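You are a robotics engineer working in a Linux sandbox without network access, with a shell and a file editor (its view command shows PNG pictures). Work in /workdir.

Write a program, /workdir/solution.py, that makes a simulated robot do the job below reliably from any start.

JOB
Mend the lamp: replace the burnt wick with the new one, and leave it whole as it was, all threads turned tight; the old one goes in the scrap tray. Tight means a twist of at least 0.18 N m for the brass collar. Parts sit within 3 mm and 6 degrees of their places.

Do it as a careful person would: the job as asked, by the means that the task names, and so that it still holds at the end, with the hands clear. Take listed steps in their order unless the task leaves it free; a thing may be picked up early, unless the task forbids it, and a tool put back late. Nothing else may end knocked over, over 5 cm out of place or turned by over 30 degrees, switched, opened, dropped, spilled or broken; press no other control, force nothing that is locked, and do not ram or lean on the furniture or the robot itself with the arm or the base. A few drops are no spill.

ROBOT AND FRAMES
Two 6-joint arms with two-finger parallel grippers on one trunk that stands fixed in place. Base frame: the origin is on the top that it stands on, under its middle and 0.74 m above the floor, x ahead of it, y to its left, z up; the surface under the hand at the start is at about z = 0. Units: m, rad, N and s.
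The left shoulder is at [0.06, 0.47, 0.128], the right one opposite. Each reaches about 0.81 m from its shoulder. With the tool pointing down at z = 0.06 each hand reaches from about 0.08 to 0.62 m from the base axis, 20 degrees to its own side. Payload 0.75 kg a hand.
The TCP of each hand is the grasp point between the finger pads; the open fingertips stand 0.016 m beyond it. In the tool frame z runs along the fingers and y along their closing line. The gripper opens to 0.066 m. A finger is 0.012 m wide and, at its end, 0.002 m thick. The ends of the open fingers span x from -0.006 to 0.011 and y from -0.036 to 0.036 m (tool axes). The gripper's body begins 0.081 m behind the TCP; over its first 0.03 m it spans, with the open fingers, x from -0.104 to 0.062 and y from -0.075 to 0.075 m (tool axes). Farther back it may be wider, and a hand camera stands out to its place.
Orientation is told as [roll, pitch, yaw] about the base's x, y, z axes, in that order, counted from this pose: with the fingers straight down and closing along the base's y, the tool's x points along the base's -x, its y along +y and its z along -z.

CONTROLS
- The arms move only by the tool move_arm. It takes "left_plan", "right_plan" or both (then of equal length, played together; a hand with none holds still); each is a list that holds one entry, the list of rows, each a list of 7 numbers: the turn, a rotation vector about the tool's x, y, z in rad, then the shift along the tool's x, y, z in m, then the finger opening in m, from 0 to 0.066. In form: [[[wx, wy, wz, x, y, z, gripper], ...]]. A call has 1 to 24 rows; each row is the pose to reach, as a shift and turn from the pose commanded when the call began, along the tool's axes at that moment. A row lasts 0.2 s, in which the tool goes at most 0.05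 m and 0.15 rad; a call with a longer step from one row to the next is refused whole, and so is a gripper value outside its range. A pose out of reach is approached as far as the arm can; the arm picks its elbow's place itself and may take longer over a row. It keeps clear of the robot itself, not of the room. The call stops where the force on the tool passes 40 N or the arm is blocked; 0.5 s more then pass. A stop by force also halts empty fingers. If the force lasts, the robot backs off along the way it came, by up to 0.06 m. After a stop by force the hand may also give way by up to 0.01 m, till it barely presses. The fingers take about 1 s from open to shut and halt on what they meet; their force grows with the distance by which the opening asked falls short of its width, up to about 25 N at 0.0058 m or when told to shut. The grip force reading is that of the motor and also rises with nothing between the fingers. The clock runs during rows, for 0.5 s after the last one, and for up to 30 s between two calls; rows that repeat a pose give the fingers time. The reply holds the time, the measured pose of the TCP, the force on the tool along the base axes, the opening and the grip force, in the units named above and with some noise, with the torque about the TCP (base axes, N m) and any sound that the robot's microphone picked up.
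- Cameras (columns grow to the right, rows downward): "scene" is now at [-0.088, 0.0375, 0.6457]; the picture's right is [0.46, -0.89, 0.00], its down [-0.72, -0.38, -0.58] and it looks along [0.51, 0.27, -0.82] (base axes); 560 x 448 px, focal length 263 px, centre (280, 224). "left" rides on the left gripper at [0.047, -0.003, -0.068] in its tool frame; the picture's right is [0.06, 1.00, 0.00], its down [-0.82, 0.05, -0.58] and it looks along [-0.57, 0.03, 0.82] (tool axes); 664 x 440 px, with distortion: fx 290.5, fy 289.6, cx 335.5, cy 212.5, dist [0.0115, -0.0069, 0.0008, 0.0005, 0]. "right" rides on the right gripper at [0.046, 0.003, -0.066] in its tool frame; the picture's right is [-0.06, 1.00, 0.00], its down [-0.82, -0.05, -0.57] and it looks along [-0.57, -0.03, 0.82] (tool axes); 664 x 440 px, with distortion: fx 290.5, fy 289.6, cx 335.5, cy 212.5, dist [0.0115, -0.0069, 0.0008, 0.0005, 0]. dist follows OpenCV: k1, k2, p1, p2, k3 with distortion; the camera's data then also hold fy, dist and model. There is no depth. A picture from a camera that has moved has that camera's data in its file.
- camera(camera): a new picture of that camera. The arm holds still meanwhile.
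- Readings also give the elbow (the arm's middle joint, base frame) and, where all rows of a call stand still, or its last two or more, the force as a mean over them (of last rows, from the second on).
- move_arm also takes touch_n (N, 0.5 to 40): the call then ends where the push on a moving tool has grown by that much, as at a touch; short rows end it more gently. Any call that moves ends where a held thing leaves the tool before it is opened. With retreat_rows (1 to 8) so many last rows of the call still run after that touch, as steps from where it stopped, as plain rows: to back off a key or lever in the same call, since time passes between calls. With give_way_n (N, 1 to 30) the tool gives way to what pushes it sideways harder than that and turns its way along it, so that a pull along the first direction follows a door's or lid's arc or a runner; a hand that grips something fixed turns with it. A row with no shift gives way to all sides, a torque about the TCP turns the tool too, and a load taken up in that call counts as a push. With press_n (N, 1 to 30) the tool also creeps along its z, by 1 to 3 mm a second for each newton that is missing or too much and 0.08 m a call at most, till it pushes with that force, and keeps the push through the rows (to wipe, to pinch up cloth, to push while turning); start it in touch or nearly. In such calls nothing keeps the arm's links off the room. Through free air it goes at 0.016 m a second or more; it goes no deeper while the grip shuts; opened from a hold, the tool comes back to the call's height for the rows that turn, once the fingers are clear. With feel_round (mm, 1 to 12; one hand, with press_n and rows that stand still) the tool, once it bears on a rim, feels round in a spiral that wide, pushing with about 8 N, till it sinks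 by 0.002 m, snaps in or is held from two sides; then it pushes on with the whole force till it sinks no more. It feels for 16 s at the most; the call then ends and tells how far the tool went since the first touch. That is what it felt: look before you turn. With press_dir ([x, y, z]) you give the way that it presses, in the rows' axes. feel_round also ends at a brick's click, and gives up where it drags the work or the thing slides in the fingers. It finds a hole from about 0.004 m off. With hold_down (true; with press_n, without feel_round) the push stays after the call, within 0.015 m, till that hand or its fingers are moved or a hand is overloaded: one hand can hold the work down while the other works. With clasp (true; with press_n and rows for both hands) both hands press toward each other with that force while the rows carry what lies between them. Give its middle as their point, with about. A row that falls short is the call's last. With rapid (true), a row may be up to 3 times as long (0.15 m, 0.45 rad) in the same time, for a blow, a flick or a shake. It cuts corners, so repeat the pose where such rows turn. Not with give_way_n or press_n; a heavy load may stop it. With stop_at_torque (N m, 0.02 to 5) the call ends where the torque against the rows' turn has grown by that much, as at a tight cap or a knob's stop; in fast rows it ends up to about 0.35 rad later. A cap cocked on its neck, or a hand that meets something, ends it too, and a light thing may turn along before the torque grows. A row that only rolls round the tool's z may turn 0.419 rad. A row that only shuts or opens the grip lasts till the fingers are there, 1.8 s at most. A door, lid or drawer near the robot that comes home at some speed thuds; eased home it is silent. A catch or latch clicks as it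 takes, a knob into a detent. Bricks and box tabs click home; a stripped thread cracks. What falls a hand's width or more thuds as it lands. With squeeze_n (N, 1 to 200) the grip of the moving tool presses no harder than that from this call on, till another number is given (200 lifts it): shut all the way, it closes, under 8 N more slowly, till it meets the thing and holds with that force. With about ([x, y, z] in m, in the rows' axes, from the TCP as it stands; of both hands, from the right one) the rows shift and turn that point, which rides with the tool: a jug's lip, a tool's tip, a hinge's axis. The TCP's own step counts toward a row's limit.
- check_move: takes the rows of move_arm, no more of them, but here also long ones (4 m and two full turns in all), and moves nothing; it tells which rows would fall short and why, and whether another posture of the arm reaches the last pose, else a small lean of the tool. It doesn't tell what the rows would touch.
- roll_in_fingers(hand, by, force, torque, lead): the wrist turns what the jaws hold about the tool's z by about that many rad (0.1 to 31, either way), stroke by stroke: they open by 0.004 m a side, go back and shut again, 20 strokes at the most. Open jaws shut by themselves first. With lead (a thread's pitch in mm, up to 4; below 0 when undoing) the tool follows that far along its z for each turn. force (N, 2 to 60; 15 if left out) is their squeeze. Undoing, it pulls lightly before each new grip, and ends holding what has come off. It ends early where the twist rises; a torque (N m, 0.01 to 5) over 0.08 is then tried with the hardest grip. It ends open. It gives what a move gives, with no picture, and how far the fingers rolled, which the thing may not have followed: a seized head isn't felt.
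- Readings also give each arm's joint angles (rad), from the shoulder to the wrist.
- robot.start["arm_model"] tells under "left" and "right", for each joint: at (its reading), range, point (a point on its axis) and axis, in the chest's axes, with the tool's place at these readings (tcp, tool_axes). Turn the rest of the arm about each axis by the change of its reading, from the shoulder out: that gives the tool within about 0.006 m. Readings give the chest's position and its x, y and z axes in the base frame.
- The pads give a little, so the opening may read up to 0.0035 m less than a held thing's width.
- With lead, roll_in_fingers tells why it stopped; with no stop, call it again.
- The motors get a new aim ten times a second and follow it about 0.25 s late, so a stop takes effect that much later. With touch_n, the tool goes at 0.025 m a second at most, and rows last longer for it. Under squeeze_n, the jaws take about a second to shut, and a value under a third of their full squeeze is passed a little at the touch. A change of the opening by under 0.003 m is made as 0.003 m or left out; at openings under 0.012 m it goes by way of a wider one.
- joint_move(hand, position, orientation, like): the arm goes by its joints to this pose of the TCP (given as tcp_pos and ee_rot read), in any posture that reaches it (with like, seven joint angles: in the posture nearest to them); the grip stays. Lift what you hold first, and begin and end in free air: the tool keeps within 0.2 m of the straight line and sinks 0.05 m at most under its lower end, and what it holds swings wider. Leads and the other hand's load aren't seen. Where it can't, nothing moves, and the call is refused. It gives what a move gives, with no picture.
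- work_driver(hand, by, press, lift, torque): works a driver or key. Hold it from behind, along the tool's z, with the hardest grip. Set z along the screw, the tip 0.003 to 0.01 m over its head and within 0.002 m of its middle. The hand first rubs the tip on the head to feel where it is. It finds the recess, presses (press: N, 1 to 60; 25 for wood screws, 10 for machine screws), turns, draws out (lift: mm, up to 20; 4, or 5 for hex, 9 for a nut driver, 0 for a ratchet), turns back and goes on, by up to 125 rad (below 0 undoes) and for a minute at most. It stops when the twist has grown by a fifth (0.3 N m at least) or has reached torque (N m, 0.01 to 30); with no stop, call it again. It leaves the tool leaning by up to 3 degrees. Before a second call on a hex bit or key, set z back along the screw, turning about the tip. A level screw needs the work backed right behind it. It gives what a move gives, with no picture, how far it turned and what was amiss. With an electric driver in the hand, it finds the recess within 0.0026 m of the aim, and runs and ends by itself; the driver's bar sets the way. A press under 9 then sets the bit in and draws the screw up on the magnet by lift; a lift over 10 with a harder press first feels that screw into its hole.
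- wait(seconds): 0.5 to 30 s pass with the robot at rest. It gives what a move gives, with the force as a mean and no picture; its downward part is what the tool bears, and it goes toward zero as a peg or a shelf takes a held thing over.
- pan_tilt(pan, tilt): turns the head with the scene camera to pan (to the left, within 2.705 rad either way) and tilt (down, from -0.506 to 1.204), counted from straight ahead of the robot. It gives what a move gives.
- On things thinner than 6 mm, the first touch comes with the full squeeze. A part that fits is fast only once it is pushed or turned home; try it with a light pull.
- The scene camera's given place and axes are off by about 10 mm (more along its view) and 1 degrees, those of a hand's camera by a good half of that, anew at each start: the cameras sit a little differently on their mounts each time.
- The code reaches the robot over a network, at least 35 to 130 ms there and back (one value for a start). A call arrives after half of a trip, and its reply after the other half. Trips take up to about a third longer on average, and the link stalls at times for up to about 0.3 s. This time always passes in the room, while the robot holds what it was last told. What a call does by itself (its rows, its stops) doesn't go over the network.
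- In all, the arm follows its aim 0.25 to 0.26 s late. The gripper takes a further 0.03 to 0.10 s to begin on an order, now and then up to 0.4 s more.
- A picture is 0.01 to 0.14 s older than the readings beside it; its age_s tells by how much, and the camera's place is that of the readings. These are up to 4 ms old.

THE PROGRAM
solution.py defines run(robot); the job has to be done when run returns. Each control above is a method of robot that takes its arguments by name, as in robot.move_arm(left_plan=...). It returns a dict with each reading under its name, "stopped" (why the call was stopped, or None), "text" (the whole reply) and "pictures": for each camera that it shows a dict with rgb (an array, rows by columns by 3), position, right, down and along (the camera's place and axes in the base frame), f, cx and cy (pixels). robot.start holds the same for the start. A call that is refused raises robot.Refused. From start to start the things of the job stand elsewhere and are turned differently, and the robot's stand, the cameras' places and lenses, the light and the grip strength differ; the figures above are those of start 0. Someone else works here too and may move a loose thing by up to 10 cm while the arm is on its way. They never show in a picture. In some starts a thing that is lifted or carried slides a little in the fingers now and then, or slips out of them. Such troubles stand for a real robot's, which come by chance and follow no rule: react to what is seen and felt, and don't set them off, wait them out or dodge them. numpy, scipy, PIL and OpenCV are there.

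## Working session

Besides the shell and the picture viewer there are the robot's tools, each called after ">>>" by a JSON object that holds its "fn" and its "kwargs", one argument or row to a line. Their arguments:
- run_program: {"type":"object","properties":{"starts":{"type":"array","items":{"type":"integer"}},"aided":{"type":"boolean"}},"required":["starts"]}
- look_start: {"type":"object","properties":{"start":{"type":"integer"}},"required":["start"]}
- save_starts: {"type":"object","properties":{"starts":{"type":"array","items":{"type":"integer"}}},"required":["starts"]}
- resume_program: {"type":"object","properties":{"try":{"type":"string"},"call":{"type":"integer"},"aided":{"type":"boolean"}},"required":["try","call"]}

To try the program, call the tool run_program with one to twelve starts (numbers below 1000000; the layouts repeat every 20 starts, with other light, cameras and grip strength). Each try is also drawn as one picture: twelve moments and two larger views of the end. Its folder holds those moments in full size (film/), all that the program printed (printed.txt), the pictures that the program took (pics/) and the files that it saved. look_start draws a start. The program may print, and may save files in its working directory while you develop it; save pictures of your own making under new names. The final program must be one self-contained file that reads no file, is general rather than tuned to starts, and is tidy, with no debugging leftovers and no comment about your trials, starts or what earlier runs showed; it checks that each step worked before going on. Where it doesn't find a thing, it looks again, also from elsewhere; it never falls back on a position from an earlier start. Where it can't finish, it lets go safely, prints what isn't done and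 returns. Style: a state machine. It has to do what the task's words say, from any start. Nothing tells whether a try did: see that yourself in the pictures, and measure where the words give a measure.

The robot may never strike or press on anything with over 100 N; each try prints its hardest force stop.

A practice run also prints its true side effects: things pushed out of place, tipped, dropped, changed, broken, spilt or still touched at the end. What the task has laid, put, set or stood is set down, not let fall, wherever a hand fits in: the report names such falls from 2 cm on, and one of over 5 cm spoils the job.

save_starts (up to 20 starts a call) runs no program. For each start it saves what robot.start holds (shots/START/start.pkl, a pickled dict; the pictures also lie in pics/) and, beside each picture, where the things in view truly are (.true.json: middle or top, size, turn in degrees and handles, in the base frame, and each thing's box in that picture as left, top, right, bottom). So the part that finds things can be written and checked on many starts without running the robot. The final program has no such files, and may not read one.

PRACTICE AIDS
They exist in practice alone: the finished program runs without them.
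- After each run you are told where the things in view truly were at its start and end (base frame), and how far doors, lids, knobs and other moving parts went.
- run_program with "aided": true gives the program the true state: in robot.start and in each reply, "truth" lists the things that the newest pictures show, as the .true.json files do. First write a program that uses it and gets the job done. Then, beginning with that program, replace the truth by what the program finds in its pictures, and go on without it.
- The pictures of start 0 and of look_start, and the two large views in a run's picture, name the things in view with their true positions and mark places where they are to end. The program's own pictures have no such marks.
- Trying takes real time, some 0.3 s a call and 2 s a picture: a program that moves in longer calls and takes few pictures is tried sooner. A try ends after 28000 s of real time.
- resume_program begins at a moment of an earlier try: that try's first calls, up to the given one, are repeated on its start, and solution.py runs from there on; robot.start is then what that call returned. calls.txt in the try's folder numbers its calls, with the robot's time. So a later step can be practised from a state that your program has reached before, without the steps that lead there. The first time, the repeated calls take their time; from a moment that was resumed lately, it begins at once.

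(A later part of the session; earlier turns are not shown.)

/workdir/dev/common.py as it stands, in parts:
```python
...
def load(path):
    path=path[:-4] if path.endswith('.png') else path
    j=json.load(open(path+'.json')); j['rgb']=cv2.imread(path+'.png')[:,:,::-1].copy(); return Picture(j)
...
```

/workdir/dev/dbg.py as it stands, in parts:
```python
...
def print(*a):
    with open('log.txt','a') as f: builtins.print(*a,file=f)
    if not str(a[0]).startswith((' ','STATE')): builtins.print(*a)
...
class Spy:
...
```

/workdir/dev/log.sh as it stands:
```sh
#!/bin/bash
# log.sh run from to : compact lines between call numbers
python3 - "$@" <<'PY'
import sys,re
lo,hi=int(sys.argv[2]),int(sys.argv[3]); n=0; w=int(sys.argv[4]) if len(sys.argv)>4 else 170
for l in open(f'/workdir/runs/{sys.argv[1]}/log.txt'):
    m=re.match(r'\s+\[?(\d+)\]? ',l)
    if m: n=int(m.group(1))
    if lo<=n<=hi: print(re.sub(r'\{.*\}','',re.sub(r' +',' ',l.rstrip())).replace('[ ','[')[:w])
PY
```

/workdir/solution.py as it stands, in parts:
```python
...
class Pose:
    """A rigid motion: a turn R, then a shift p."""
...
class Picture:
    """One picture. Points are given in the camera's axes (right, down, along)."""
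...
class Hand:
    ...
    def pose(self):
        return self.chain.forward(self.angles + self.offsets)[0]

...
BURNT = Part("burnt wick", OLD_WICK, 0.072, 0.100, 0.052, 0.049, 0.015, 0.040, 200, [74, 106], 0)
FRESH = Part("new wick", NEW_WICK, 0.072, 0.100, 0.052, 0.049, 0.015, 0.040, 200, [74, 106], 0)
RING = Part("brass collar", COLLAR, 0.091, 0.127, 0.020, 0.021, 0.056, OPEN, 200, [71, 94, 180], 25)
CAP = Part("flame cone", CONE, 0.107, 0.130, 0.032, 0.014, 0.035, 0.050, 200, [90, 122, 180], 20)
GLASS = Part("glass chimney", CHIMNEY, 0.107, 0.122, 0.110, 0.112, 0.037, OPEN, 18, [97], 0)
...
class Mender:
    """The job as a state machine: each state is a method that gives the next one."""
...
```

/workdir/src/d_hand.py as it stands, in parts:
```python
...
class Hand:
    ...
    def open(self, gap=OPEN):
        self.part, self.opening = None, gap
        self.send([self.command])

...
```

```bash
cd /workdir && cat > dev/expo.py <<'E'
import cv2,numpy as np,glob,sys
rows={}
for d in sorted(glob.glob('shots/*'))+sorted(glob.glob('runs/0[23]*_start*')):
    n=int(d.replace('start','/').split('/')[-1])
    r=[]
    for c in ('left','right','scene'):
        im=cv2.imread(f'{d}/pics/000_{c}.png')
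        if im is None: break
        px=im[:140].reshape(-1,3) if c!='scene' else im[150:300,150:400].reshape(-1,3)
        r.append(np.median(px,0).astype(int))
    if len(r)==3: rows[n]=np.array(r)
print(len(rows),'starts')
for n,r in sorted(rows.items()):
    odd=[(c,list(map(int,x))) for c,x in zip('LRS',r) if x.max()>195 or x.max()<70 or x.max()>1.35*x.min()]
    if odd: print(n,n%20,odd)
E
python3 dev/expo.py
```

```text
185 starts
22 2 [('R', [194, 199, 205])]
30 10 [('R', [192, 196, 209])]
69 9 [('L', [87, 125, 239])]
71 11 [('R', [162, 176, 197])]
104 4 [('L', [254, 255, 255])]
5014 14 [('R', [190, 203, 208])]
5031 11 [('R', [193, 201, 209]), ('S', [199, 197, 202])]
5047 7 [('R', [190, 191, 197])]
5069 9 [('L', [199, 193, 197])][ WARN:0@3.329] global loadsave.cpp:275 findDecoder imread_('runs/020_start16/pics/000_left.png'): can't open/read file: check file path/integrity
[ WARN:0@3.329] global loadsave.cpp:275 findDecoder imread_('runs/021_start16/pics/000_left.png'): can't open/read file: check file path/integrity
[ WARN:0@3.329] global loadsave.cpp:275 findDecoder imread_('runs/022_start16/pics/000_left.png'): can't open/read file: check file path/integrity
[ WARN:0@3.329] global loadsave.cpp:275 findDecoder imread_('runs/023_start16/pics/000_left.png'): can't open/read file: check file path/integrity
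[ WARN:0@3.329] global loadsave.cpp:275 findDecoder imread_('runs/024_start16/pics/000_left.png'): can't open/read file: check file path/integrity
[ WARN:0@3.329] global loadsave.cpp:275 findDecoder imread_('runs/025_start16/pics/000_left.png'): can't open/read file: check file path/integrity
[ WARN:0@3.329] global loadsave.cpp:275 findDecoder imread_('runs/026_start16/pics/000_left.png'): can't open/read file: check file path/integrity
[ WARN:0@4.820] global loadsave.cpp:275 findDecoder imread_('runs/032_start46/pics/000_left.png'): can't open/read file: check file path/integrity
[ WARN:0@4.821] global loadsave.cpp:275 findDecoder imread_('runs/033_start40/pics/000_left.png'): can't open/read file: check file path/integrity
```

```bash
cd /workdir && cat dev/build.py; cat dev/ed.py; ls dev; sed -n 28,60p runs/039_start99/calls.txt | tr '\n' ';'; python3 - <<'E'
import pickle
s=pickle.load(open('/workdir/shots/99/start.pkl','rb')); print(list(s))
E
```

```text
import sys,glob,re
parts=sorted(glob.glob('/workdir/src/[a-z]_*.py'))
if len(sys.argv)>1 and sys.argv[1].startswith('upto='):
    parts=[p for p in parts if p.split('/')[-1][0]<=sys.argv[1][5]]; sys.argv.pop(1)
out=''
for p in parts+sys.argv[1:]:
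    s=open(p).read(); s=re.sub(r'^from [a-z]_\w+ import \*\n','',s,flags=re.M)
    if len(sys.argv)==1: s=re.sub(r'^.*# DEV\n','',s,flags=re.M)
    out+=('\n\n' if out else '')+s.strip('\n')+'\n'
open('/workdir/solution.py','w').write(out)
def sub(p,old,new):
    s=open(p).read(); assert s.count(old)==1,(p,old,s.count(old)); open(p,'w').write(s.replace(old,new))
def between(p,a,b,new):
    s=open(p).read(); i=s.index(a); j=s.index(b,i); open(p,'w').write(s[:i]+new+s[j:])
V,J,H,B,K=['/workdir/src/'+n for n in('a_vision.py','e_job.py','d_hand.py','b_shapes.py','c_kin.py')]
base.py
build.py
bundle.py
common.py
dbg.py
dbg0.py
drop.py
e1.py
e2.py
e3.py
e4.py
e5.py
e6.py
e7.py
e8.py
ed.py
eh.py
eng.py
expo.py
ld.py
log.sh
mont.py
names.py
p1.py
p2.py
p3.py
pp.sh
setshapes.py
shapes.py
sum.sh
t1.py
t10.py
t11.py
t12.py
t13.py
t14.py
t15.py
t16.py
t17.py
t18.py
t2.py
t20.py
t21.py
t22.py
t23.py
t24.py
t25.py
t26.py
t27.py
t28.py
t29.py
t3.py
t30.py
t31.py
t32.py
t33.py
t34.py
t35.py
t36.py
t37.py
t38.py
t39.py
t4.py
t40.py
t41.py
t42.py
t43.py
t44.py
t45.py
t46.py
t47.py
t48.py
t49.py
t5.py
t50.py
t51.py
t52.py
t53.py
t54.py
t6.py
t7.py
t8.py
t9.py
vt.py
28 37.8 s move_arm;29 37.8 s camera;30 39.8 s move_arm;31 40.5 s move_arm;32 40.6 s camera;33 42.4 s move_arm;34 42.4 s camera;35 44.7 s move_arm;36 44.8 s camera;37 46.4 s move_arm;38 47.5 s move_arm;39 49.5 s move_arm;40 50.9 s move_arm;41 50.9 s camera;42 53.5 s move_arm;43 55.3 s move_arm;44 57.5 s move_arm;45 57.5 s camera;46 68.4 s move_arm;47 68.4 s camera;48 72.7 s move_arm;49 73.5 s move_arm;50 73.5 s camera;51 78.3 s move_arm;52 79.0 s move_arm;53 79.1 s camera;54 80.3 s pan_tilt;55 80.4 s camera;56 82.2 s pan_tilt;57 82.2 s camera;58 86.3 s move_arm;59 86.4 s camera;60 97.2 s move_arm;['stopped', 'text', 'time', 'left_tcp_pos',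 'left_ee_rot', 'left_ft_force', 'left_wrist_torque', 'left_finger_gap', 'left_finger_force', 'left_joint angles', 'left_elbow', 'right_tcp_pos', 'right_ee_rot', 'right_ft_force', 'right_wrist_torque', 'right_finger_gap', 'right_finger_force', 'right_joint angles', 'right_elbow', 'chest position', 'chest axes', 'head pan, tilt', 'pictures', 'arm_model']
```

```bash
cd /workdir && cp -r src src_old5 && python3 dev/build.py dev/dbg.py && cat dev/drop.py | head -40 && cat >> solution.py <<'E'
def begin(robot):
    s0=pickle.load(open('/workdir/shots/99/start.pkl','rb'))
    for k in ('arm_model','chest axes','chest position'): robot.start.setdefault(k,s0[k])
    job=Mender(Spy(robot,43))
    job.scene=Picture(s0['pictures']['scene'])
    job.lamp=np.array([.295,.05,0]); job.tray=np.array([.255,.36,0])
    job.fitted=[BURNT,RING]; job.loose={GLASS:Pose(p=[.284,.194,0]),FRESH:Pose(p=[.315,-.063,0])}
    job.last[CAP]=job.left.pose.p
    job.left.open()
    return job
E
```

```text
RESUME='019_start16/job154.pkl'
def snap(job,hand,tag):
    pic=hand.look(); pic.rec['truth']=job.robot.full; pic.rec['job']=tag
    pickle.dump(pic.rec,open(f"v{pic.rec['n']:03d}.pkl",'wb'))
_ga=Spy.__getattr__
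def ga(s,name):
    f=_ga(s,name)
    def call(**kw):
        r=f(**kw)
        if r.get('truth'): s.full=r['truth']
        return r
    return call
Spy.__getattr__=ga
def drop(job,part,place,height,spin,lean):
    hand=job.hand_for(job.loose[part].p)
    job.grasp(hand,part); del job.loose[part]
    hand.move(hand.pose.shifted(UP*0.025),step=0.008)
    goal=hand.upright(np.array([*place,height]),spin)@Pose(turn([0,lean,0]))
    job.travel(hand,goal)
    hand.open(); job.robot.wait(seconds=3)
    hand.move(hand.pose@Pose(p=-UP*0.03)); 
    job.last[part]=goal.p
    for off in ([0,0,0],[0.05,0.04,0]):
        job.travel(hand,job.vantage(hand,goal.p*FLAT+off)); snap(job,hand,part.name)
    save(job)
def run(robot):
    job=begin(robot)
    print('loose',{p.name:(q.p*1000).round() for p,q in job.loose.items()},job.lamp,job.tray)
    for a in PLAN: drop(job,*a)
    job.stand_aside(job.left)
    job.robot.camera(camera='scene'); save(job)
```

>>> {"fn": "resume_program", "kwargs": {
  "try": "039_start99",
  "call": 43,
  "aided": true
}}

```text
start 99: the program ran to its end; ended at 1738 s after 869 calls; force stops 3, the hardest at 66 N; side effects: none; picture: runs/045_start99/film.png
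truly, at the start (base frame, m): new wick middle [0.315, -0.063, 0.034], turned 20.0 degrees; flame cone middle [0.295, 0.05, 0.124], turned -90.0 degrees; glass chimney middle [0.295, 0.05, 0.174], turned -90.0 degrees; brass collar middle [0.295, 0.05, 0.105], turned -90.0 degrees; burnt wick middle [0.295, 0.05, 0.106], turned -90.0 degrees; lamp scrap top [0.255, 0.36, 0.004], turned -90.0 degrees; oil lamp base middle [0.295, 0.05, 0.05], turned -90.0 degrees; leaflet middle [0.518, 0.173, 0.133], turned -83.0 degrees; scrap tray middle [0.255, 0.36, 0.011], turned -90.0 degrees; wick holder middle [0.235, -0.25, 0.017], turned -90.0 degrees
truly, at the end (base frame, m): flame cone middle [0.296, 0.052, 0.124], turned -147.0 degrees; glass chimney middle [0.296, 0.052, 0.174], turned -90.0 degrees; brass collar middle [0.296, 0.051, 0.105], turned -10.0 degrees; burnt wick middle [0.25, 0.36, 0.038], turned -36.0 degrees; lamp scrap top [0.255, 0.36, 0.004], turned -90.0 degrees; scrap tray middle [0.255, 0.36, 0.011], turned -90.0 degrees; wick holder middle [0.235, -0.25, 0.017], turned -90.0 degrees; leaflet middle [0.518, 0.173, 0.133], turned -83.0 degrees; oil lamp base middle [0.296, 0.051, 0.05], turned -88.0 degrees
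TROUBLE 87 a pose is out of the right arm's reach
TROUBLE 177 the left arm stopped: stopped in row 8 (left hand): the force on the tool passed its limit at 63 N (the readings are from after the stop); the commanded pose is now the measured one
TROUBLE 254 the left arm stopped: stopped in row 8 (left hand): the force on the tool passed its limit at 66 N (the readings are from after the stop); the commanded pose is now the measured one
TROUBLE 305 the flame cone does not lie where it did
TROUBLE 330 a pose is out of the right arm's reach
TROUBLE 374 the flame cone does not lie where it did
TROUBLE 398 a pose is out of the right arm's reach
TROUBLE 461 the left arm stopped: stopped in row 8 (left hand): the force on the tool passed its limit at 57 N (the readings are from after the stop); the commanded pose is now the measured one
The lamp is whole again with its new wick, and the burnt one is in the scrap tray.
```

```bash
cd /workdir && cp cand_037.py solution.py && dev/sum.sh 045 | cut -c1-1500 | sed 's/(the readings[^]]*//g'; dev/log.sh 045_start99 43 90 170 | head -110
```

```text
== 045_start99
seek44 [TROUBLE 87 a pose is out of the right arm's reach] retreat87 seek87 [TROUBLE 177 the left arm stopped: stopped in row 8 (left hand): the force on the tool passed its limit at 63 N ] retreat177 seek177 [TROUBLE 254 the left arm stopped: stopped in row 8 (left hand): the force on the tool passed its limit at 66 N ] retreat254 seek254 pick_up301 [TROUBLE 305 the flame cone does not lie where it did] retreat305 seek305 [TROUBLE 330 a pose is out of the right arm's reach] retreat330 seek330 pick_up371 [TROUBLE 374 the flame cone does not lie where it did] retreat374 seek374 [TROUBLE 398 a pose is out of the right arm's reach] retreat398 seek398 [TROUBLE 461 the left arm stopped: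 stopped in row 8 (left hand): the force on the tool passed its limit at 57 N ] retreat461 seek461 pick_up474 park489 pick_up510 park529 unscrew553 park607 lift_off622 scrap636 pick_up652 pass_on666 pick_up682 fit695 pick_up722 fit736 tighten762 put_back812 pick_up826 fit839 pick_up863 fit875 finish909
   slide 488 grasp.shut CONE 32 -> 24 tilt 90
   slide 533 set_down.travel CONE 30 -> 16 tilt 8
 44 l begin.open n=1 p=[135.7 180.5 118.4] ax=[4.5 1.2] s=0.00 gap=66.0 b=-2.6 tz=0.00 | NEW(315, -63) z0 y20 t0 | CONE(148, 175) z-2 y-117 t90 | CHIM(284, 194) z0 y-81 t
STATE seek call 44
 45 l recognise.travel n=8 p=[131.7 195.3 270.4] ax=[-0.2 0.2] s=-0.00 gap=66.0 b=-8.2 tz=0.00
 [46] CONE_ m=0.50 s=0.50 n=59 at=[166.1 195.1 17.5] d=[-0.4 -0.0 0.3] tilt=[46.2 -33.8]
 [46] CONE_ m=0.49 s=0.49 n=55 at=[167.4 182.6 22.4] d=[0.2 -0.3 -1.0] tilt=[38.2 31.4]
 [46] CONE_ m=0.44 s=0.44 n=59 at=[184.5 182.8 23.9] d=[0.2 -0.2 -0.7] tilt=[-42.6 24.7]
 [46] CONE_ m=0.44 s=0.50 n=35 at=[176.5 181.3 29.4] d=[0.3 -0.2 -1.5] tilt=[-0.1 -1.0]
 47 l recognise.travel n=6 p=[175.0 198.1 119.7] ax=[0.3 -0.0] s=0.01 gap=66.0 b=-1.9 tz=-0.03
 48 l recognise.travel n=1 p=[173.6 199.7 118.7] ax=[-0.1 0.3] s=-0.00 gap=66.0 b=-6.0 tz=-0.01
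 [49] CONE_ m=0.41 s=0.41 n=109 at=[156.3 175.7 22.7] d=[-0.1 -0.3 -0.9] tilt=[28.9 40.6]
 [49] CONE_ m=0.36 s=0.36 n=110 at=[169.5 196.0 15.6] d=[0.0 -0.2 -0.4] tilt=[-25.7 -51.1]
 [49] CONE_ m=0.35 s=0.35 n=105 at=[173.5 186.0 27.8] d=[0.0 -0.2 -0.8] tilt=[-47.6 4.8]
 [49] CONE_ m=0.33 s=0.33 n=119 at=[160.7 185.7 0.2] d=[0.1 0.2 -0.3] tilt=[0.2 -2.7]
 50 l recognise.travel n=4 p=[160.1 203.3 189.9] ax=[-0.1 0.1] s=-0.00 gap=66.0 b=-7.2 tz=0.03
 [51] CONE_ m=0.39 s=0.39 n=78 at=[159.5 183.5 24.0] d=[0.1 -0.2 -0.8] tilt=[38.5 31.4]
 [51] CONE_ m=0.43 s=0.43 n=101 at=[145.6 153.2 15.0] d=[-0.1 -0.3 -1.6] tilt=[33.6 45.6]
 [51] CONE_ m=0.38 s=0.38 n=78 at=[181.9 185.9 29.6] d=[-0.4 -0.2 1.4] tilt=[-47.0 11.0]
 [51] CONE_ m=0.36 s=0.36 n=86 at=[169.9 190.2 4.4] d=[-0.3 0.3 1.4] tilt=[-0.4 0.8]
 52 l stand_aside.travel n=15 p=[242.6 460.2 278.3] ax=[-0.3 0.0] s=-0.01 gap=66.0 b=-2.2 tz=-0.01
 53 l stand_aside.travel n=1 p=[239.6 460.1 280.3] ax=[-0.0 -0.1] s=-0.00 gap=66.0 b=-4.9 tz=0.02
 59 l recognise.travel n=16 p=[137.1 192.9 269.8] ax=[0.3 -0.0] s=0.01 gap=66.0 b=-1.3 tz=-0.02
 60 l recognise.travel n=1 p=[136.6 191.7 270.5] ax=[0.0 -0.1] s=-0.00 gap=66.0 b=-2.1 tz=0.03
 [61] CONE_ m=0.47 s=0.47 n=53 at=[178.7 194.0 24.5] d=[0.3 -0.2 -1.1] tilt=[-4.4 -48.4]
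 [61] CONE_ m=0.44 s=0.44 n=62 at=[157.8 188.1 20.9] d=[-0.2 0.3 1.2] tilt=[53.8 -19.4]
 [61] CONE_ m=0.42 s=0.42 n=60 at=[183.7 183.9 26.9] d=[-0.0 -0.0 -0.3] tilt=[-42.2 23.0]
 [61] CONE_ m=0.41 s=0.41 n=55 at=[167.0 183.3 23.3] d=[0.1 0.1 -0.6] tilt=[37.6 31.5]
 62 l recognise.travel n=5 p=[227.9 260.7 271.0] ax=[-0.2 0.0] s=0.01 gap=66.0 b=-2.1 tz=0.02
 63 l recognise.travel n=1 p=[229.4 258.3 269.1] ax=[0.0 0.2] s=0.00 gap=66.0 b=-1.9 tz=0.01
 [64] CONE_ m=0.49 s=0.49 n=70 at=[250.6 338.9 17.1] d=[-0.1 -0.0 -0.3] tilt=[-2.9 -57.2]
 [64] CONE_ m=0.47 s=0.47 n=59 at=[166.5 193.9 24.2] d=[-0.2 -0.5 -1.6] tilt=[25.2 40.7]
 [64] CONE_ m=0.47 s=0.47 n=48 at=[176.5 215.4 33.4] d=[0.1 0.6 2.0] tilt=[-18.9 -44.1]
 [64] CONE_ m=0.47 s=0.48 n=52 at=[162.2 207.6 15.4] d=[-0.2 -0.9 -4.8] tilt=[38.0 -30.1]
 65 l recognise.travel n=6 p=[236.0 327.8 122.2] ax=[-0.1 -0.3] s=0.00 gap=66.0 b=-1.6 tz=-0.01
 66 l recognise.travel n=1 p=[239.0 331.5 119.2] ax=[-0.1 -0.2] s=-0.01 gap=66.0 b=-0.3 tz=0.02
 [67] CONE_ m=0.46 s=0.46 n=149 at=[246.1 317.2 24.4] d=[-0.1 1.5 4.1] tilt=[-57.0 4.1]
 [67] CONE_ m=0.41 s=0.41 n=91 at=[229.3 331.5 28.2] d=[-0.0 -0.2 -0.1] tilt=[-1.8 -47.3]
 [67] CONE_ m=0.34 s=0.34 n=68 at=[226.0 321.6 35.7] d=[-0.1 0.1 0.6] tilt=[3.5 2.0]
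 [67] CONE_ m=0.32 s=0.32 n=93 at=[221.6 322.0 28.2] d=[-0.0 0.1 -0.1] tilt=[45.6 -18.0]
 68 l recognise.travel n=3 p=[218.4 327.3 186.5] ax=[0.3 0.1] s=0.01 gap=66.0 b=-8.6 tz=0.02
 69 l recognise.travel n=1 p=[217.7 328.4 190.8] ax=[-0.1 0.0] s=-0.01 gap=66.0 b=-7.6 tz=0.02
 [70] CONE_ m=0.35 s=0.35 n=46 at=[232.1 322.7 34.8] d=[0.1 -0.0 -0.1] tilt=[3.0 1.1]
 [70] CONE_ m=0.32 s=0.33 n=72 at=[236.9 334.0 30.1] d=[1.9 -0.2 2.3] tilt=[-4.5 -47.8]
 [70] CONE_ m=0.32 s=0.33 n=101 at=[251.7 319.2 16.3] d=[0.3 -1.2 0.7] tilt=[-57.2 -3.8]
 [70] CONE_ m=0.28 s=0.28 n=82 at=[235.0 319.3 -2.4] d=[0.2 -0.2 -1.0] tilt=[-1.5 0.9]
 71 l recognise.travel n=14 p=[217.9 532.0 270.6] ax=[-0.3 0.1] s=0.01 gap=66.0 b=-4.0 tz=-0.01
 72 l recognise.travel n=1 p=[218.0 532.8 270.2] ax=[0.1 0.3] s=0.00 gap=66.0 b=-1.1 tz=0.03
 [73] CONE_ m=0.34 s=0.34 n=47 at=[255.7 442.9 28.7] d=[-0.4 0.1 0.4] tilt=[48.4 -2.2]
 [73] CONE_ m=0.32 s=0.43 n=30 at=[249.0 340.3 28.8] d=[-0.1 0.2 0.3] tilt=[48.2 -1.1]
 [73] CONE_ m=0.28 s=0.50 n=23 at=[262.1 355.9 28.3] d=[0.4 -0.3 -0.3] tilt=[9.7 -47.3]
 [73] CONE_ m=0.23 s=0.44 n=21 at=[261.3 345.2 33.8] d=[0.1 -0.0 -0.2] tilt=[0.2 -0.2]
 74 r recognise.travel n=9 p=[231.2 -254.1 269.5] ax=[-0.1 0.1] s=0.01 gap=66.0 b=-2.8 tz=0.02
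 75 r recognise.travel n=1 p=[232.9 -254.8 270.0] ax=[0.0 -0.4] s=-0.01 gap=66.0 b=-1.6 tz=-0.04
 [76] CONE_ m=0.52 s=0.52 n=78 at=[259.1 -195.0 20.3] d=[-0.0 0.1 -0.5] tilt=[-57.0 -4.4]
 [76] CONE_ m=0.44 s=0.44 n=63 at=[258.0 -338.3 18.5] d=[0.1 0.0 0.0] tilt=[-3.7 57.1]
 [76] CONE_ m=0.34 s=0.34 n=49 at=[251.7 -198.9 29.7] d=[0.0 -0.1 0.5] tilt=[46.6 14.9]
 [76] CONE_ m=0.31 s=0.31 n=50 at=[229.5 -272.3 19.7] d=[0.2 -0.5 0.3] tilt=[-57.0 -4.4]
 77 r recognise.travel n=6 p=[233.0 -208.5 119.3] ax=[0.1 0.1] s=0.00 gap=66.0 b=-1.4 tz=-0.01
 [78] CONE_ m=0.42 s=0.42 n=130 at=[249.6 -192.0 20.0] d=[-0.0 -0.1 0.2] tilt=[-56.9 -5.5]
 [78] CONE_ m=0.39 s=0.39 n=153 at=[251.8 -215.3 24.5] d=[-0.1 -1.5 3.9] tilt=[-56.8 -6.1]
 [78] CONE_ m=0.39 s=0.39 n=114 at=[239.4 -193.0 19.1] d=[0.2 0.0 -0.1] tilt=[-56.8 -5.4]
 [78] CONE_ m=0.34 s=0.34 n=79 at=[255.1 -205.5 28.9] d=[0.1 0.1 -0.2] tilt=[9.4 46.5]
 79 r recognise.travel n=5 p=[246.0 -328.9 119.0] ax=[-0.3 -0.3] s=-0.00 gap=66.0 b=-1.8 tz=-0.01
 80 r recognise.travel n=1 p=[245.7 -330.5 120.1] ax=[-0.1 0.1] s=-0.01 gap=66.0 b=-0.5 tz=0.03
 [81] CONE_ m=0.49 s=0.51 n=145 at=[247.9 -288.0 27.0] d=[-0.2 -1.9 6.9] tilt=[-56.9 -6.2]
 [81] CONE_ m=0.31 s=0.31 n=82 at=[240.8 -289.5 28.8] d=[-0.1 -0.1 0.4] tilt=[45.9 13.9]
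 [81] CONE_ m=0.36 s=0.36 n=105 at=[253.7 -275.0 21.9] d=[-0.7 0.1 -0.3] tilt=[15.5 -48.4]
 [81] CONE_ m=0.38 s=0.39 n=107 at=[272.4 -283.2 23.5] d=[1.6 1.0 -3.5] tilt=[-52.2 -5.3]
 82 r recognise.travel n=3 p=[220.3 -300.4 190.0] ax=[0.6 0.2] s=0.00 gap=66.0 b=-7.7 tz=0.00
 83 r recognise.travel n=1 p=[219.8 -301.4 190.9] ax=[-0.0 0.2] s=-0.00 gap=66.0 b=-0.9 tz=0.00
 [84] CONE_ m=0.46 s=0.49 n=107 at=[257.2 -285.0 32.5] d=[-1.3 -0.9 8.2] tilt=[-56.4 -5.0]
 [84] CONE_ m=0.41 s=0.41 n=82 at=[243.2 -301.9 17.5] d=[-0.2 3.0 -0.6] tilt=[-5.0 57.0]
 [84] CONE_ m=0.46 s=0.47 n=103 at=[262.9 -266.3 23.9] d=[-0.4 -0.2 1.0] tilt=[4.9 -56.9]
 [84] CONE_ m=0.28 s=0.28 n=56 at=[249.7 -264.2 27.1] d=[0.0 0.1 -0.0] tilt=[45.1 17.1]
 85 r recognise.travel n=3 p=[139.1 -322.5 272.7] ax=[-0.0 0.2] s=-0.01 gap=66.0 b=-7.9 tz=0.04
 86 r recognise.travel n=1 p=[139.4 -317.9 270.2] ax=[-0.2 -0.0] s=-0.01 gap=66.0 b=-1.0 tz=0.00
 [87] CONE_ m=0.32 s=0.32 n=43 at=[253.1 -275.8 24.7] d=[0.5 0.1 -0.6] tilt=[10.6 47.0]
 [87] CONE_ m=0.26 s=0.26 n=63 at=[254.4 -260.2 -1.2] d=[0.2 -0.4 -0.2] tilt=[-0.2 1.6]
TROUBLE 87 a pose is out of the right arm's reach
STATE retreat call 87
STATE seek call 87
 88 r stand_aside.travel n=12 p=[280.1 -440.3 280.0] ax=[0.2 -0.3] s=0.00 gap=66.0 b=-0.7 tz=0.01
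 89 r stand_aside.travel n=1 p=[280.3 -439.5 280.4] ax=[-0.2 -0.1] s=0.00 gap=66.0 b=-2.6 tz=-0.06
```

```bash
cd /workdir && python3 - <<'E'
import pickle,cv2,numpy as np
ims=[]
for n in (46,49,51,61):
    r=pickle.load(open(f'runs/045_start99/v{n:03d}.pkl','rb'))
    R,p=r['cam']; q=(np.array([.16,.18,.017])-p)@R; c=(r['centre']+r['f']*q[:2]/q[2]).astype(int)
    im=r['rgb'][...,::-1]; ims.append(im)
cv2.imwrite('/tmp/m.png',np.vstack([np.hstack(ims[:2]),np.hstack(ims[2:])]))
E
dev/log.sh 045_start99 174 178 190 | grep -v CONE_;dev/log.sh 045_start99 250 255 190| grep -v CONE_; dev/log.sh 045_start99 457 462 190| grep -v CONE_
```

```text
 174 l recognise.travel n=7 p=[348.2 591.7 274.1] ax=[-0.2 0.1] s=0.00 gap=66.0 b=-0.9 tz=-0.03
 175 l recognise.travel n=1 p=[351.3 593.0 269.1] ax=[0.2 0.1] s=0.00 gap=66.0 b=-0.2 tz=0.02
 TEXT 177 ['stops so far: 1, the hardest at 63 N']
 177 l recognise.travel n=8 p=[294.1 741.7 150.4] ax=[0.4 0.0] s=-0.00 gap=66.0 b=-5.1 tz=0.01 stopped in row 8 (left hand): the force on the tool passed i
TROUBLE 177 the left arm stopped: stopped in row 8 (left hand): the force on the tool passed its limit at 63 N (the readings are from after the stop); the commanded pose is now the measured 
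STATE retreat call 177
STATE seek call 177
 TEXT 178 ['stops so far: 1, the hardest at 63 N']
 178 l stand_aside.travel n=13 p=[237.5 461.3 281.0] ax=[0.8 0.8] s=0.01 gap=66.0 b=-7.2 tz=0.03
 TEXT 179 ['stops so far: 1, the hardest at 63 N']
 250 r stand_aside.travel n=4 p=[278.7 -438.2 278.9] ax=[-0.0 0.1] s=0.00 gap=66.0 b=-2.4 tz=-0.01
 TEXT 251 ['stops so far: 1, the hardest at 63 N']
 251 r stand_aside.travel n=1 p=[280.0 -439.7 280.4] ax=[-0.1 0.1] s=-0.00 gap=66.0 b=-3.6 tz=-0.01
 TEXT 252 ['stops so far: 1, the hardest at 63 N']
 252 l recognise.travel n=7 p=[350.3 591.6 269.6] ax=[-0.2 0.1] s=0.00 gap=66.0 b=-3.3 tz=-0.01
 TEXT 254 ['stops so far: 2, the hardest at 66 N']
 254 l recognise.travel n=8 p=[290.6 740.8 149.3] ax=[0.2 -0.3] s=-0.00 gap=66.0 b=-3.3 tz=0.02 stopped in row 8 (left hand): the force on the tool passed i
TROUBLE 254 the left arm stopped: stopped in row 8 (left hand): the force on the tool passed its limit at 66 N (the readings are from after the stop); the commanded pose is now the measured 
STATE retreat call 254
STATE seek call 254
 TEXT 255 ['stops so far: 2, the hardest at 66 N']
 255 l stand_aside.travel n=13 p=[236.9 460.5 282.3] ax=[0.5 1.1] s=0.02 gap=66.0 b=-7.9 tz=-0.01
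 TEXT 256 ['stops so far: 2, the hardest at 66 N']
 457 r stand_aside.travel n=1 p=[280.5 -439.7 279.1] ax=[-0.2 -0.2] s=0.00 gap=66.0 b=-1.5 tz=0.00
 TEXT 458 ['stops so far: 2, the hardest at 66 N']
 458 l recognise.travel n=7 p=[349.3 595.1 267.9] ax=[-0.3 0.3] s=-0.00 gap=66.0 b=-1.9 tz=-0.02
 TEXT 459 ['stops so far: 2, the hardest at 66 N']
 459 l recognise.travel n=1 p=[350.7 592.2 271.0] ax=[-0.1 -0.2] s=0.00 gap=66.0 b=-5.5 tz=0.01
 TEXT 461 ['stops so far: 3, the hardest at 66 N']
 461 l recognise.travel n=8 p=[290.6 741.7 149.4] ax=[0.1 -0.2] s=-0.01 gap=66.0 b=-4.4 tz=0.02 stopped in row 8 (left hand): the force on the tool passed i
TROUBLE 461 the left arm stopped: stopped in row 8 (left hand): the force on the tool passed its limit at 57 N (the readings are from after the stop); the commanded pose is now the measured 
STATE retreat call 461
STATE seek call 461
 TEXT 462 ['stops so far: 3, the hardest at 66 N']
 462 l stand_aside.travel n=13 p=[240.1 459.9 280.8] ax=[0.7 1.0] s=0.02 gap=66.0 b=-8.5 tz=-0.04
 TEXT 463 ['stops so far: 3, the hardest at 66 N']
```

View /tmp/m.png

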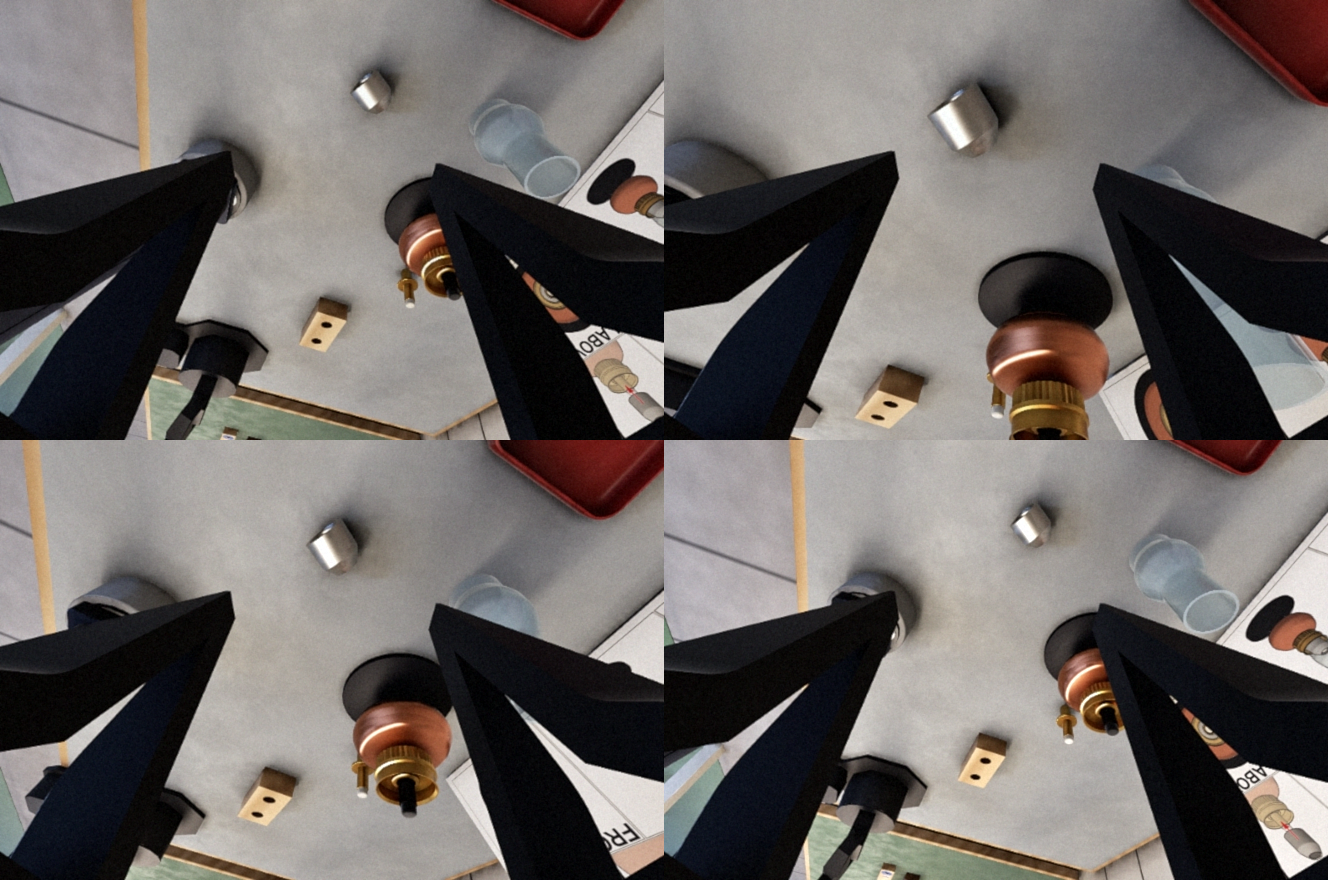

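```bash
cd /workdir && cat dev/ld.py; cat dev/t54.py | head -50; grep -n "CONE" runs/045_start99/log.txt | grep -v "CONE_ " | head -5 | cut -c1-200; dev/log.sh 045_start99 296 306 170; dev/log.sh 045_start99 470 490 170
```

```text
import sys,re
s=open('/workdir/solution.py').read()
exec(s)
def job_at(path): return restore(None,'/workdir/runs/'+path)
from t52 import *
np.set_printoptions(precision=2,suppress=True,linewidth=200)
for gain in [(1,1,1),(1.35,0.85,0.6),(0.7,1,1.3)]:
  hits=[]
  for c in C:
    pic,cam,ref,radius=build(c,gain); t=find_red(pic,cam,ref,radius)
    pic.cover(cam.inv(t+np.array([[x,y,z] for x in(-.07,.07) for y in(-.09,.09) for z in(0,.03)])))
    STAT.clear(); r=find_red(pic,cam,ref,radius)
    if r is not None: hits.append((c[0],c[1],r[:2],np.array(STAT[-1])))
  print(gain,len(hits)); [print('  ',*h) for h in sorted(hits,key=lambda h:-h[3][0])[:5]]
1:  44 l begin.open n=1 p=[135.7 180.5 118.4] ax=[4.5 1.2] s=0.00 gap=66.0 b=-2.6 tz=0.00   | NEW(315, -63) z0 y20 t0 | CONE(148, 175) z-2 y-117 t90 | CHIM(284, 194) z0 y-81 t0 | COL(295, 50) z91 y-90
937:  488 l grasp.shut n=1 p=[143.7 176.8  20.6] ax=[ 9.3 -6.4] s=-2.18 gap=33.3 b=-3.0 tz=0.01  {'squeeze_n': 200} | CONE(148, 175) z-3 y-117 t90
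939:  489 l pick_up n=4 p=[144.6 176.1  46.3] ax=[ 9.7 -6.4] s=-2.20 gap=33.3 b=-9.9 tz=-0.04   | CONE(148, 174) z23 y-118 t90
942:  490 l set_down.travel n=2 p=[144.1 175.0  72.6] ax=[ 9.6 -6.5] s=-2.23 gap=33.3 b=-9.0 tz=-0.05   | CONE(146, 173) z49 y-118 t90
949:  492 l set_down.travel n=24 p=[129.1 176.1 108.2] ax=[-0.2  0.2] s=-0.50 gap=33.0 b=-1.7 tz=0.02   | CONE(122, 185) z84 y-9 t102
 [296] CONE_ m=0.45 s=0.47 n=149 at=[249.3 -193.9 24.9] d=[-0.9 5.2 5.5] tilt=[-56.9 -5.9]
 [296] CONE_ m=0.39 s=0.40 n=149 at=[251.6 -213.9 22.3] d=[-0.1 -0.1 1.8] tilt=[-56.8 -6.0]
 [296] CONE_ m=0.40 s=0.40 n=114 at=[239.1 -193.4 20.0] d=[0.1 -0.2 0.7] tilt=[-56.9 -5.7]
 [296] CONE_ m=0.33 s=0.33 n=79 at=[254.5 -206.1 30.0] d=[-0.1 -0.2 0.6] tilt=[9.2 46.3]
 TEXT 297 ['stops so far: 2, the hardest at 66 N']
 297 r recognise.travel n=4 p=[239.0 -296.9 118.0] ax=[0.1 -0.5] s=0.01 gap=66.0 b=-2.2 tz=0.00
 TEXT 298 ['stops so far: 2, the hardest at 66 N']
 298 r recognise.travel n=1 p=[236.7 -297.7 119.8] ax=[-0.2 0.0] s=-0.01 gap=66.0 b=-7.2 tz=0.03
 [299] CONE_ m=0.41 s=0.41 n=133 at=[251.3 -285.4 23.8] d=[-0.1 -0.2 1.6] tilt=[-56.7 -6.1]
 [299] CONE_ m=0.42 s=0.42 n=145 at=[256.0 -270.1 23.6] d=[-1.3 -0.5 3.5] tilt=[9.0 -56.5]
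 [299] CONE_ m=0.38 s=0.38 n=145 at=[249.0 -263.4 23.6] d=[-0.1 -0.3 1.6] tilt=[-56.7 -6.1]
 [299] CONE_ m=0.27 s=0.27 n=75 at=[243.9 -264.8 24.4] d=[0.5 0.4 -1.6] tilt=[46.3 16.3]
 TEXT 300 ['stops so far: 2, the hardest at 66 N']
 300 r recognise.travel n=4 p=[247.0 -297.0 189.4] ax=[0.2 -0.2] s=0.00 gap=66.0 b=-8.9 tz=0.00
 [301] CONE_ m=0.51 s=0.51 n=103 at=[263.6 -270.5 15.7] d=[0.3 0.1 -0.9] tilt=[6.0 -56.9]
 [301] CONE_ m=0.45 s=0.45 n=85 at=[264.4 -305.4 23.7] d=[-0.6 -0.2 2.0] tilt=[-4.9 57.1]
 [301] CONE_ m=0.49 s=0.49 n=103 at=[257.6 -288.3 13.6] d=[-0.0 1.5 -2.6] tilt=[-56.9 -5.8]
 [301] CONE_ m=0.35 s=0.35 n=91 at=[255.4 -266.2 14.7] d=[0.1 0.2 -2.0] tilt=[-57.0 -5.2]
STATE pick_up call 301
 TEXT 302 ['stops so far: 2, the hardest at 66 N']
 302 r reach_for.travel n=24 p=[266.9 -330.3 95.4] ax=[0.1 0.3] s=1.85 gap=66.0 b=-1.3 tz=-0.01
 TEXT 303 ['stops so far: 2, the hardest at 66 N']
 303 r reach_for.travel n=9 p=[269.0 -334.9 85.7] ax=[-3.5 32.1] s=1.15 gap=66.0 b=-3.3 tz=-0.04
 TEXT 304 ['stops so far: 2, the hardest at 66 N']
 304 r reach_for.travel n=1 p=[270.6 -334.7 86.0] ax=[-3.5 32.4] s=1.16 gap=66.0 b=-1.7 tz=0.06
 [305] CONE_ m=0.32 s=0.46 n=166 at=[243.4 -284.8 19.6] d=[-20.2 -14.3 3.9] tilt=[5.8 -56.4]
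TROUBLE 305 the flame cone does not lie where it did
STATE retreat call 305
STATE seek call 305
 TEXT 306 ['stops so far: 2, the hardest at 66 N']
 306 r recognise.travel n=24 p=[257.3 -307.1 228.2] ax=[0.0 -0.1] s=0.46 gap=66.0 b=-3.4 tz=-0.03
 TEXT 307 ['stops so far: 2, the hardest at 66 N']
 470 l recognise.travel n=1 p=[138.8 190.9 270.1] ax=[-0.1 0.4] s=-0.00 gap=66.0 b=-5.3 tz=-0.02
 [471] CONE_ m=0.46 s=0.46 n=62 at=[157.9 188.4 21.4] d=[-0.2 0.3 1.4] tilt=[53.7 -19.7]
 [471] CONE_ m=0.40 s=0.40 n=60 at=[183.7 184.1 26.9] d=[-0.2 0.0 0.2] tilt=[-41.7 24.8]
 [471] CONE_ m=0.40 s=0.41 n=56 at=[165.8 183.9 26.4] d=[0.1 -0.3 -0.6] tilt=[38.5 31.4]
 [471] CONE_ m=0.37 s=0.37 n=58 at=[182.7 198.5 26.1] d=[0.2 0.0 -0.3] tilt=[-34.2 -36.2]
 TEXT 472 ['stops so far: 3, the hardest at 66 N']
 472 l recognise.travel n=6 p=[169.4 195.0 122.0] ax=[-0.1 -0.3] s=0.00 gap=66.0 b=-0.3 tz=-0.03
 TEXT 473 ['stops so far: 3, the hardest at 66 N']
 473 l recognise.travel n=1 p=[168.6 196.0 118.9] ax=[-0.2 0.0] s=-0.00 gap=66.0 b=-1.0 tz=0.01
 [474] CONE_ m=0.60 s=0.65 n=110 at=[147.1 188.8 10.9] d=[-3.7 -5.5 -3.8] tilt=[48.4 -30.4]
 [474] CONE_ m=0.38 s=0.41 n=109 at=[156.3 174.6 22.3] d=[1.5 1.6 -6.4] tilt=[29.2 40.8]
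 [474] CONE_ m=0.40 s=0.40 n=82 at=[166.1 195.9 26.7] d=[0.2 -0.1 0.1] tilt=[-7.7 -47.1]
 [474] CONE_ m=0.34 s=0.35 n=119 at=[163.8 181.2 -1.7] d=[0.3 0.1 -0.1] tilt=[-2.1 -0.3]
STATE pick_up call 474
 TEXT 475 ['stops so far: 3, the hardest at 66 N']
 475 l reach_for.travel n=24 p=[148.2 191.4 108.0] ax=[0.1 -0.0] s=-1.94 gap=66.0 b=-4.3 tz=0.03
 TEXT 476 ['stops so far: 3, the hardest at 66 N']
 476 l reach_for.travel n=9 p=[141.5 190.3 97.6] ax=[9.5 -5.9] s=-2.23 gap=66.0 b=-1.4 tz=0.02
 TEXT 477 ['stops so far: 3, the hardest at 66 N']
 477 l reach_for.travel n=1 p=[143.5 192.3 96.2] ax=[9.7 -6.2] s=-2.23 gap=66.0 b=-0.9 tz=0.02
 [478] CONE_ m=0.60 s=0.61 n=158 at=[143.8 184.1 14.2] d=[-3.3 -4.7 3.2] tilt=[48.2 -30.8]
 TEXT 479 ['stops so far: 3, the hardest at 66 N']
 479 l reach_for.travel n=1 p=[143.0 185.1 80.4] ax=[9.7 -6.1] s=-2.21 gap=66.0 b=-1.6 tz=-0.01
 [480] CONE_ m=0.59 s=0.59 n=177 at=[142.2 183.3 14.6] d=[-1.5 -0.7 0.4] tilt=[48.0 -31.1]
 TEXT 481 ['stops so far: 3, the hardest at 66 N']
 481 l reach_for.settle n=1 p=[142.3 183.5 71.4] ax=[9.8 -6.2] s=-2.20 gap=49.9 b=-1.1 tz=0.05
 [482] CONE_ m=0.59 s=0.59 n=191 at=[141.2 183.0 14.7] d=[-1.0 -0.4 0.2] tilt=[48.0 -31.2]
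 TEXT 483 ['stops so far: 3, the hardest at 66 N']
 483 l grasp.reach_for n=7 p=[149.3 177.4 21.9] ax=[9.2 -6.2] s=-2.19 gap=49.9 b=-1.2 tz=0.06
 [484] CONE_ m=0.57 s=0.58 n=276 at=[135.8 182.3 13.9] d=[-5.4 -0.7 -0.8] tilt=[47.6 -31.6]
 TEXT 485 ['stops so far: 3, the hardest at 66 N']
 485 l reach_for.settle n=1 p=[144.2 176.9 20.5] ax=[9.4 -6.3] s=-2.17 gap=49.9 b=-3.5 tz=0.01
 [486] CONE_ m=0.53 s=0.53 n=287 at=[135.6 181.5 14.1] d=[-0.2 -0.8 0.2] tilt=[47.6 -31.6]
 TEXT 487 ['stops so far: 3, the hardest at 66 N']
 487 l shut.relax n=1 p=[143.8 177.3 20.5] ax=[9.4 -6.1] s=-2.17 gap=49.9 b=-6.6 tz=-0.06
 TEXT 488 ['stops so far: 3, the hardest at 66 N']
 488 l grasp.shut n=1 p=[143.7 176.8 20.6] ax=[9.3 -6.4] s=-2.18 gap=33.3 b=-3.0 tz=0.01  | CONE(148, 175) z-3 y-117 t90
 TEXT 489 ['stops so far: 3, the hardest at 66 N']
 489 l pick_up n=4 p=[144.6 176.1 46.3] ax=[9.7 -6.4] s=-2.20 gap=33.3 b=-9.9 tz=-0.04 | CONE(148, 174) z23 y-118 t90
STATE park call 489
 TEXT 490 ['stops so far: 3, the hardest at 66 N']
 490 l set_down.travel n=2 p=[144.1 175.0 72.6] ax=[9.6 -6.5] s=-2.23 gap=33.3 b=-9.0 tz=-0.05 | CONE(146, 173) z49 y-118 t90
```

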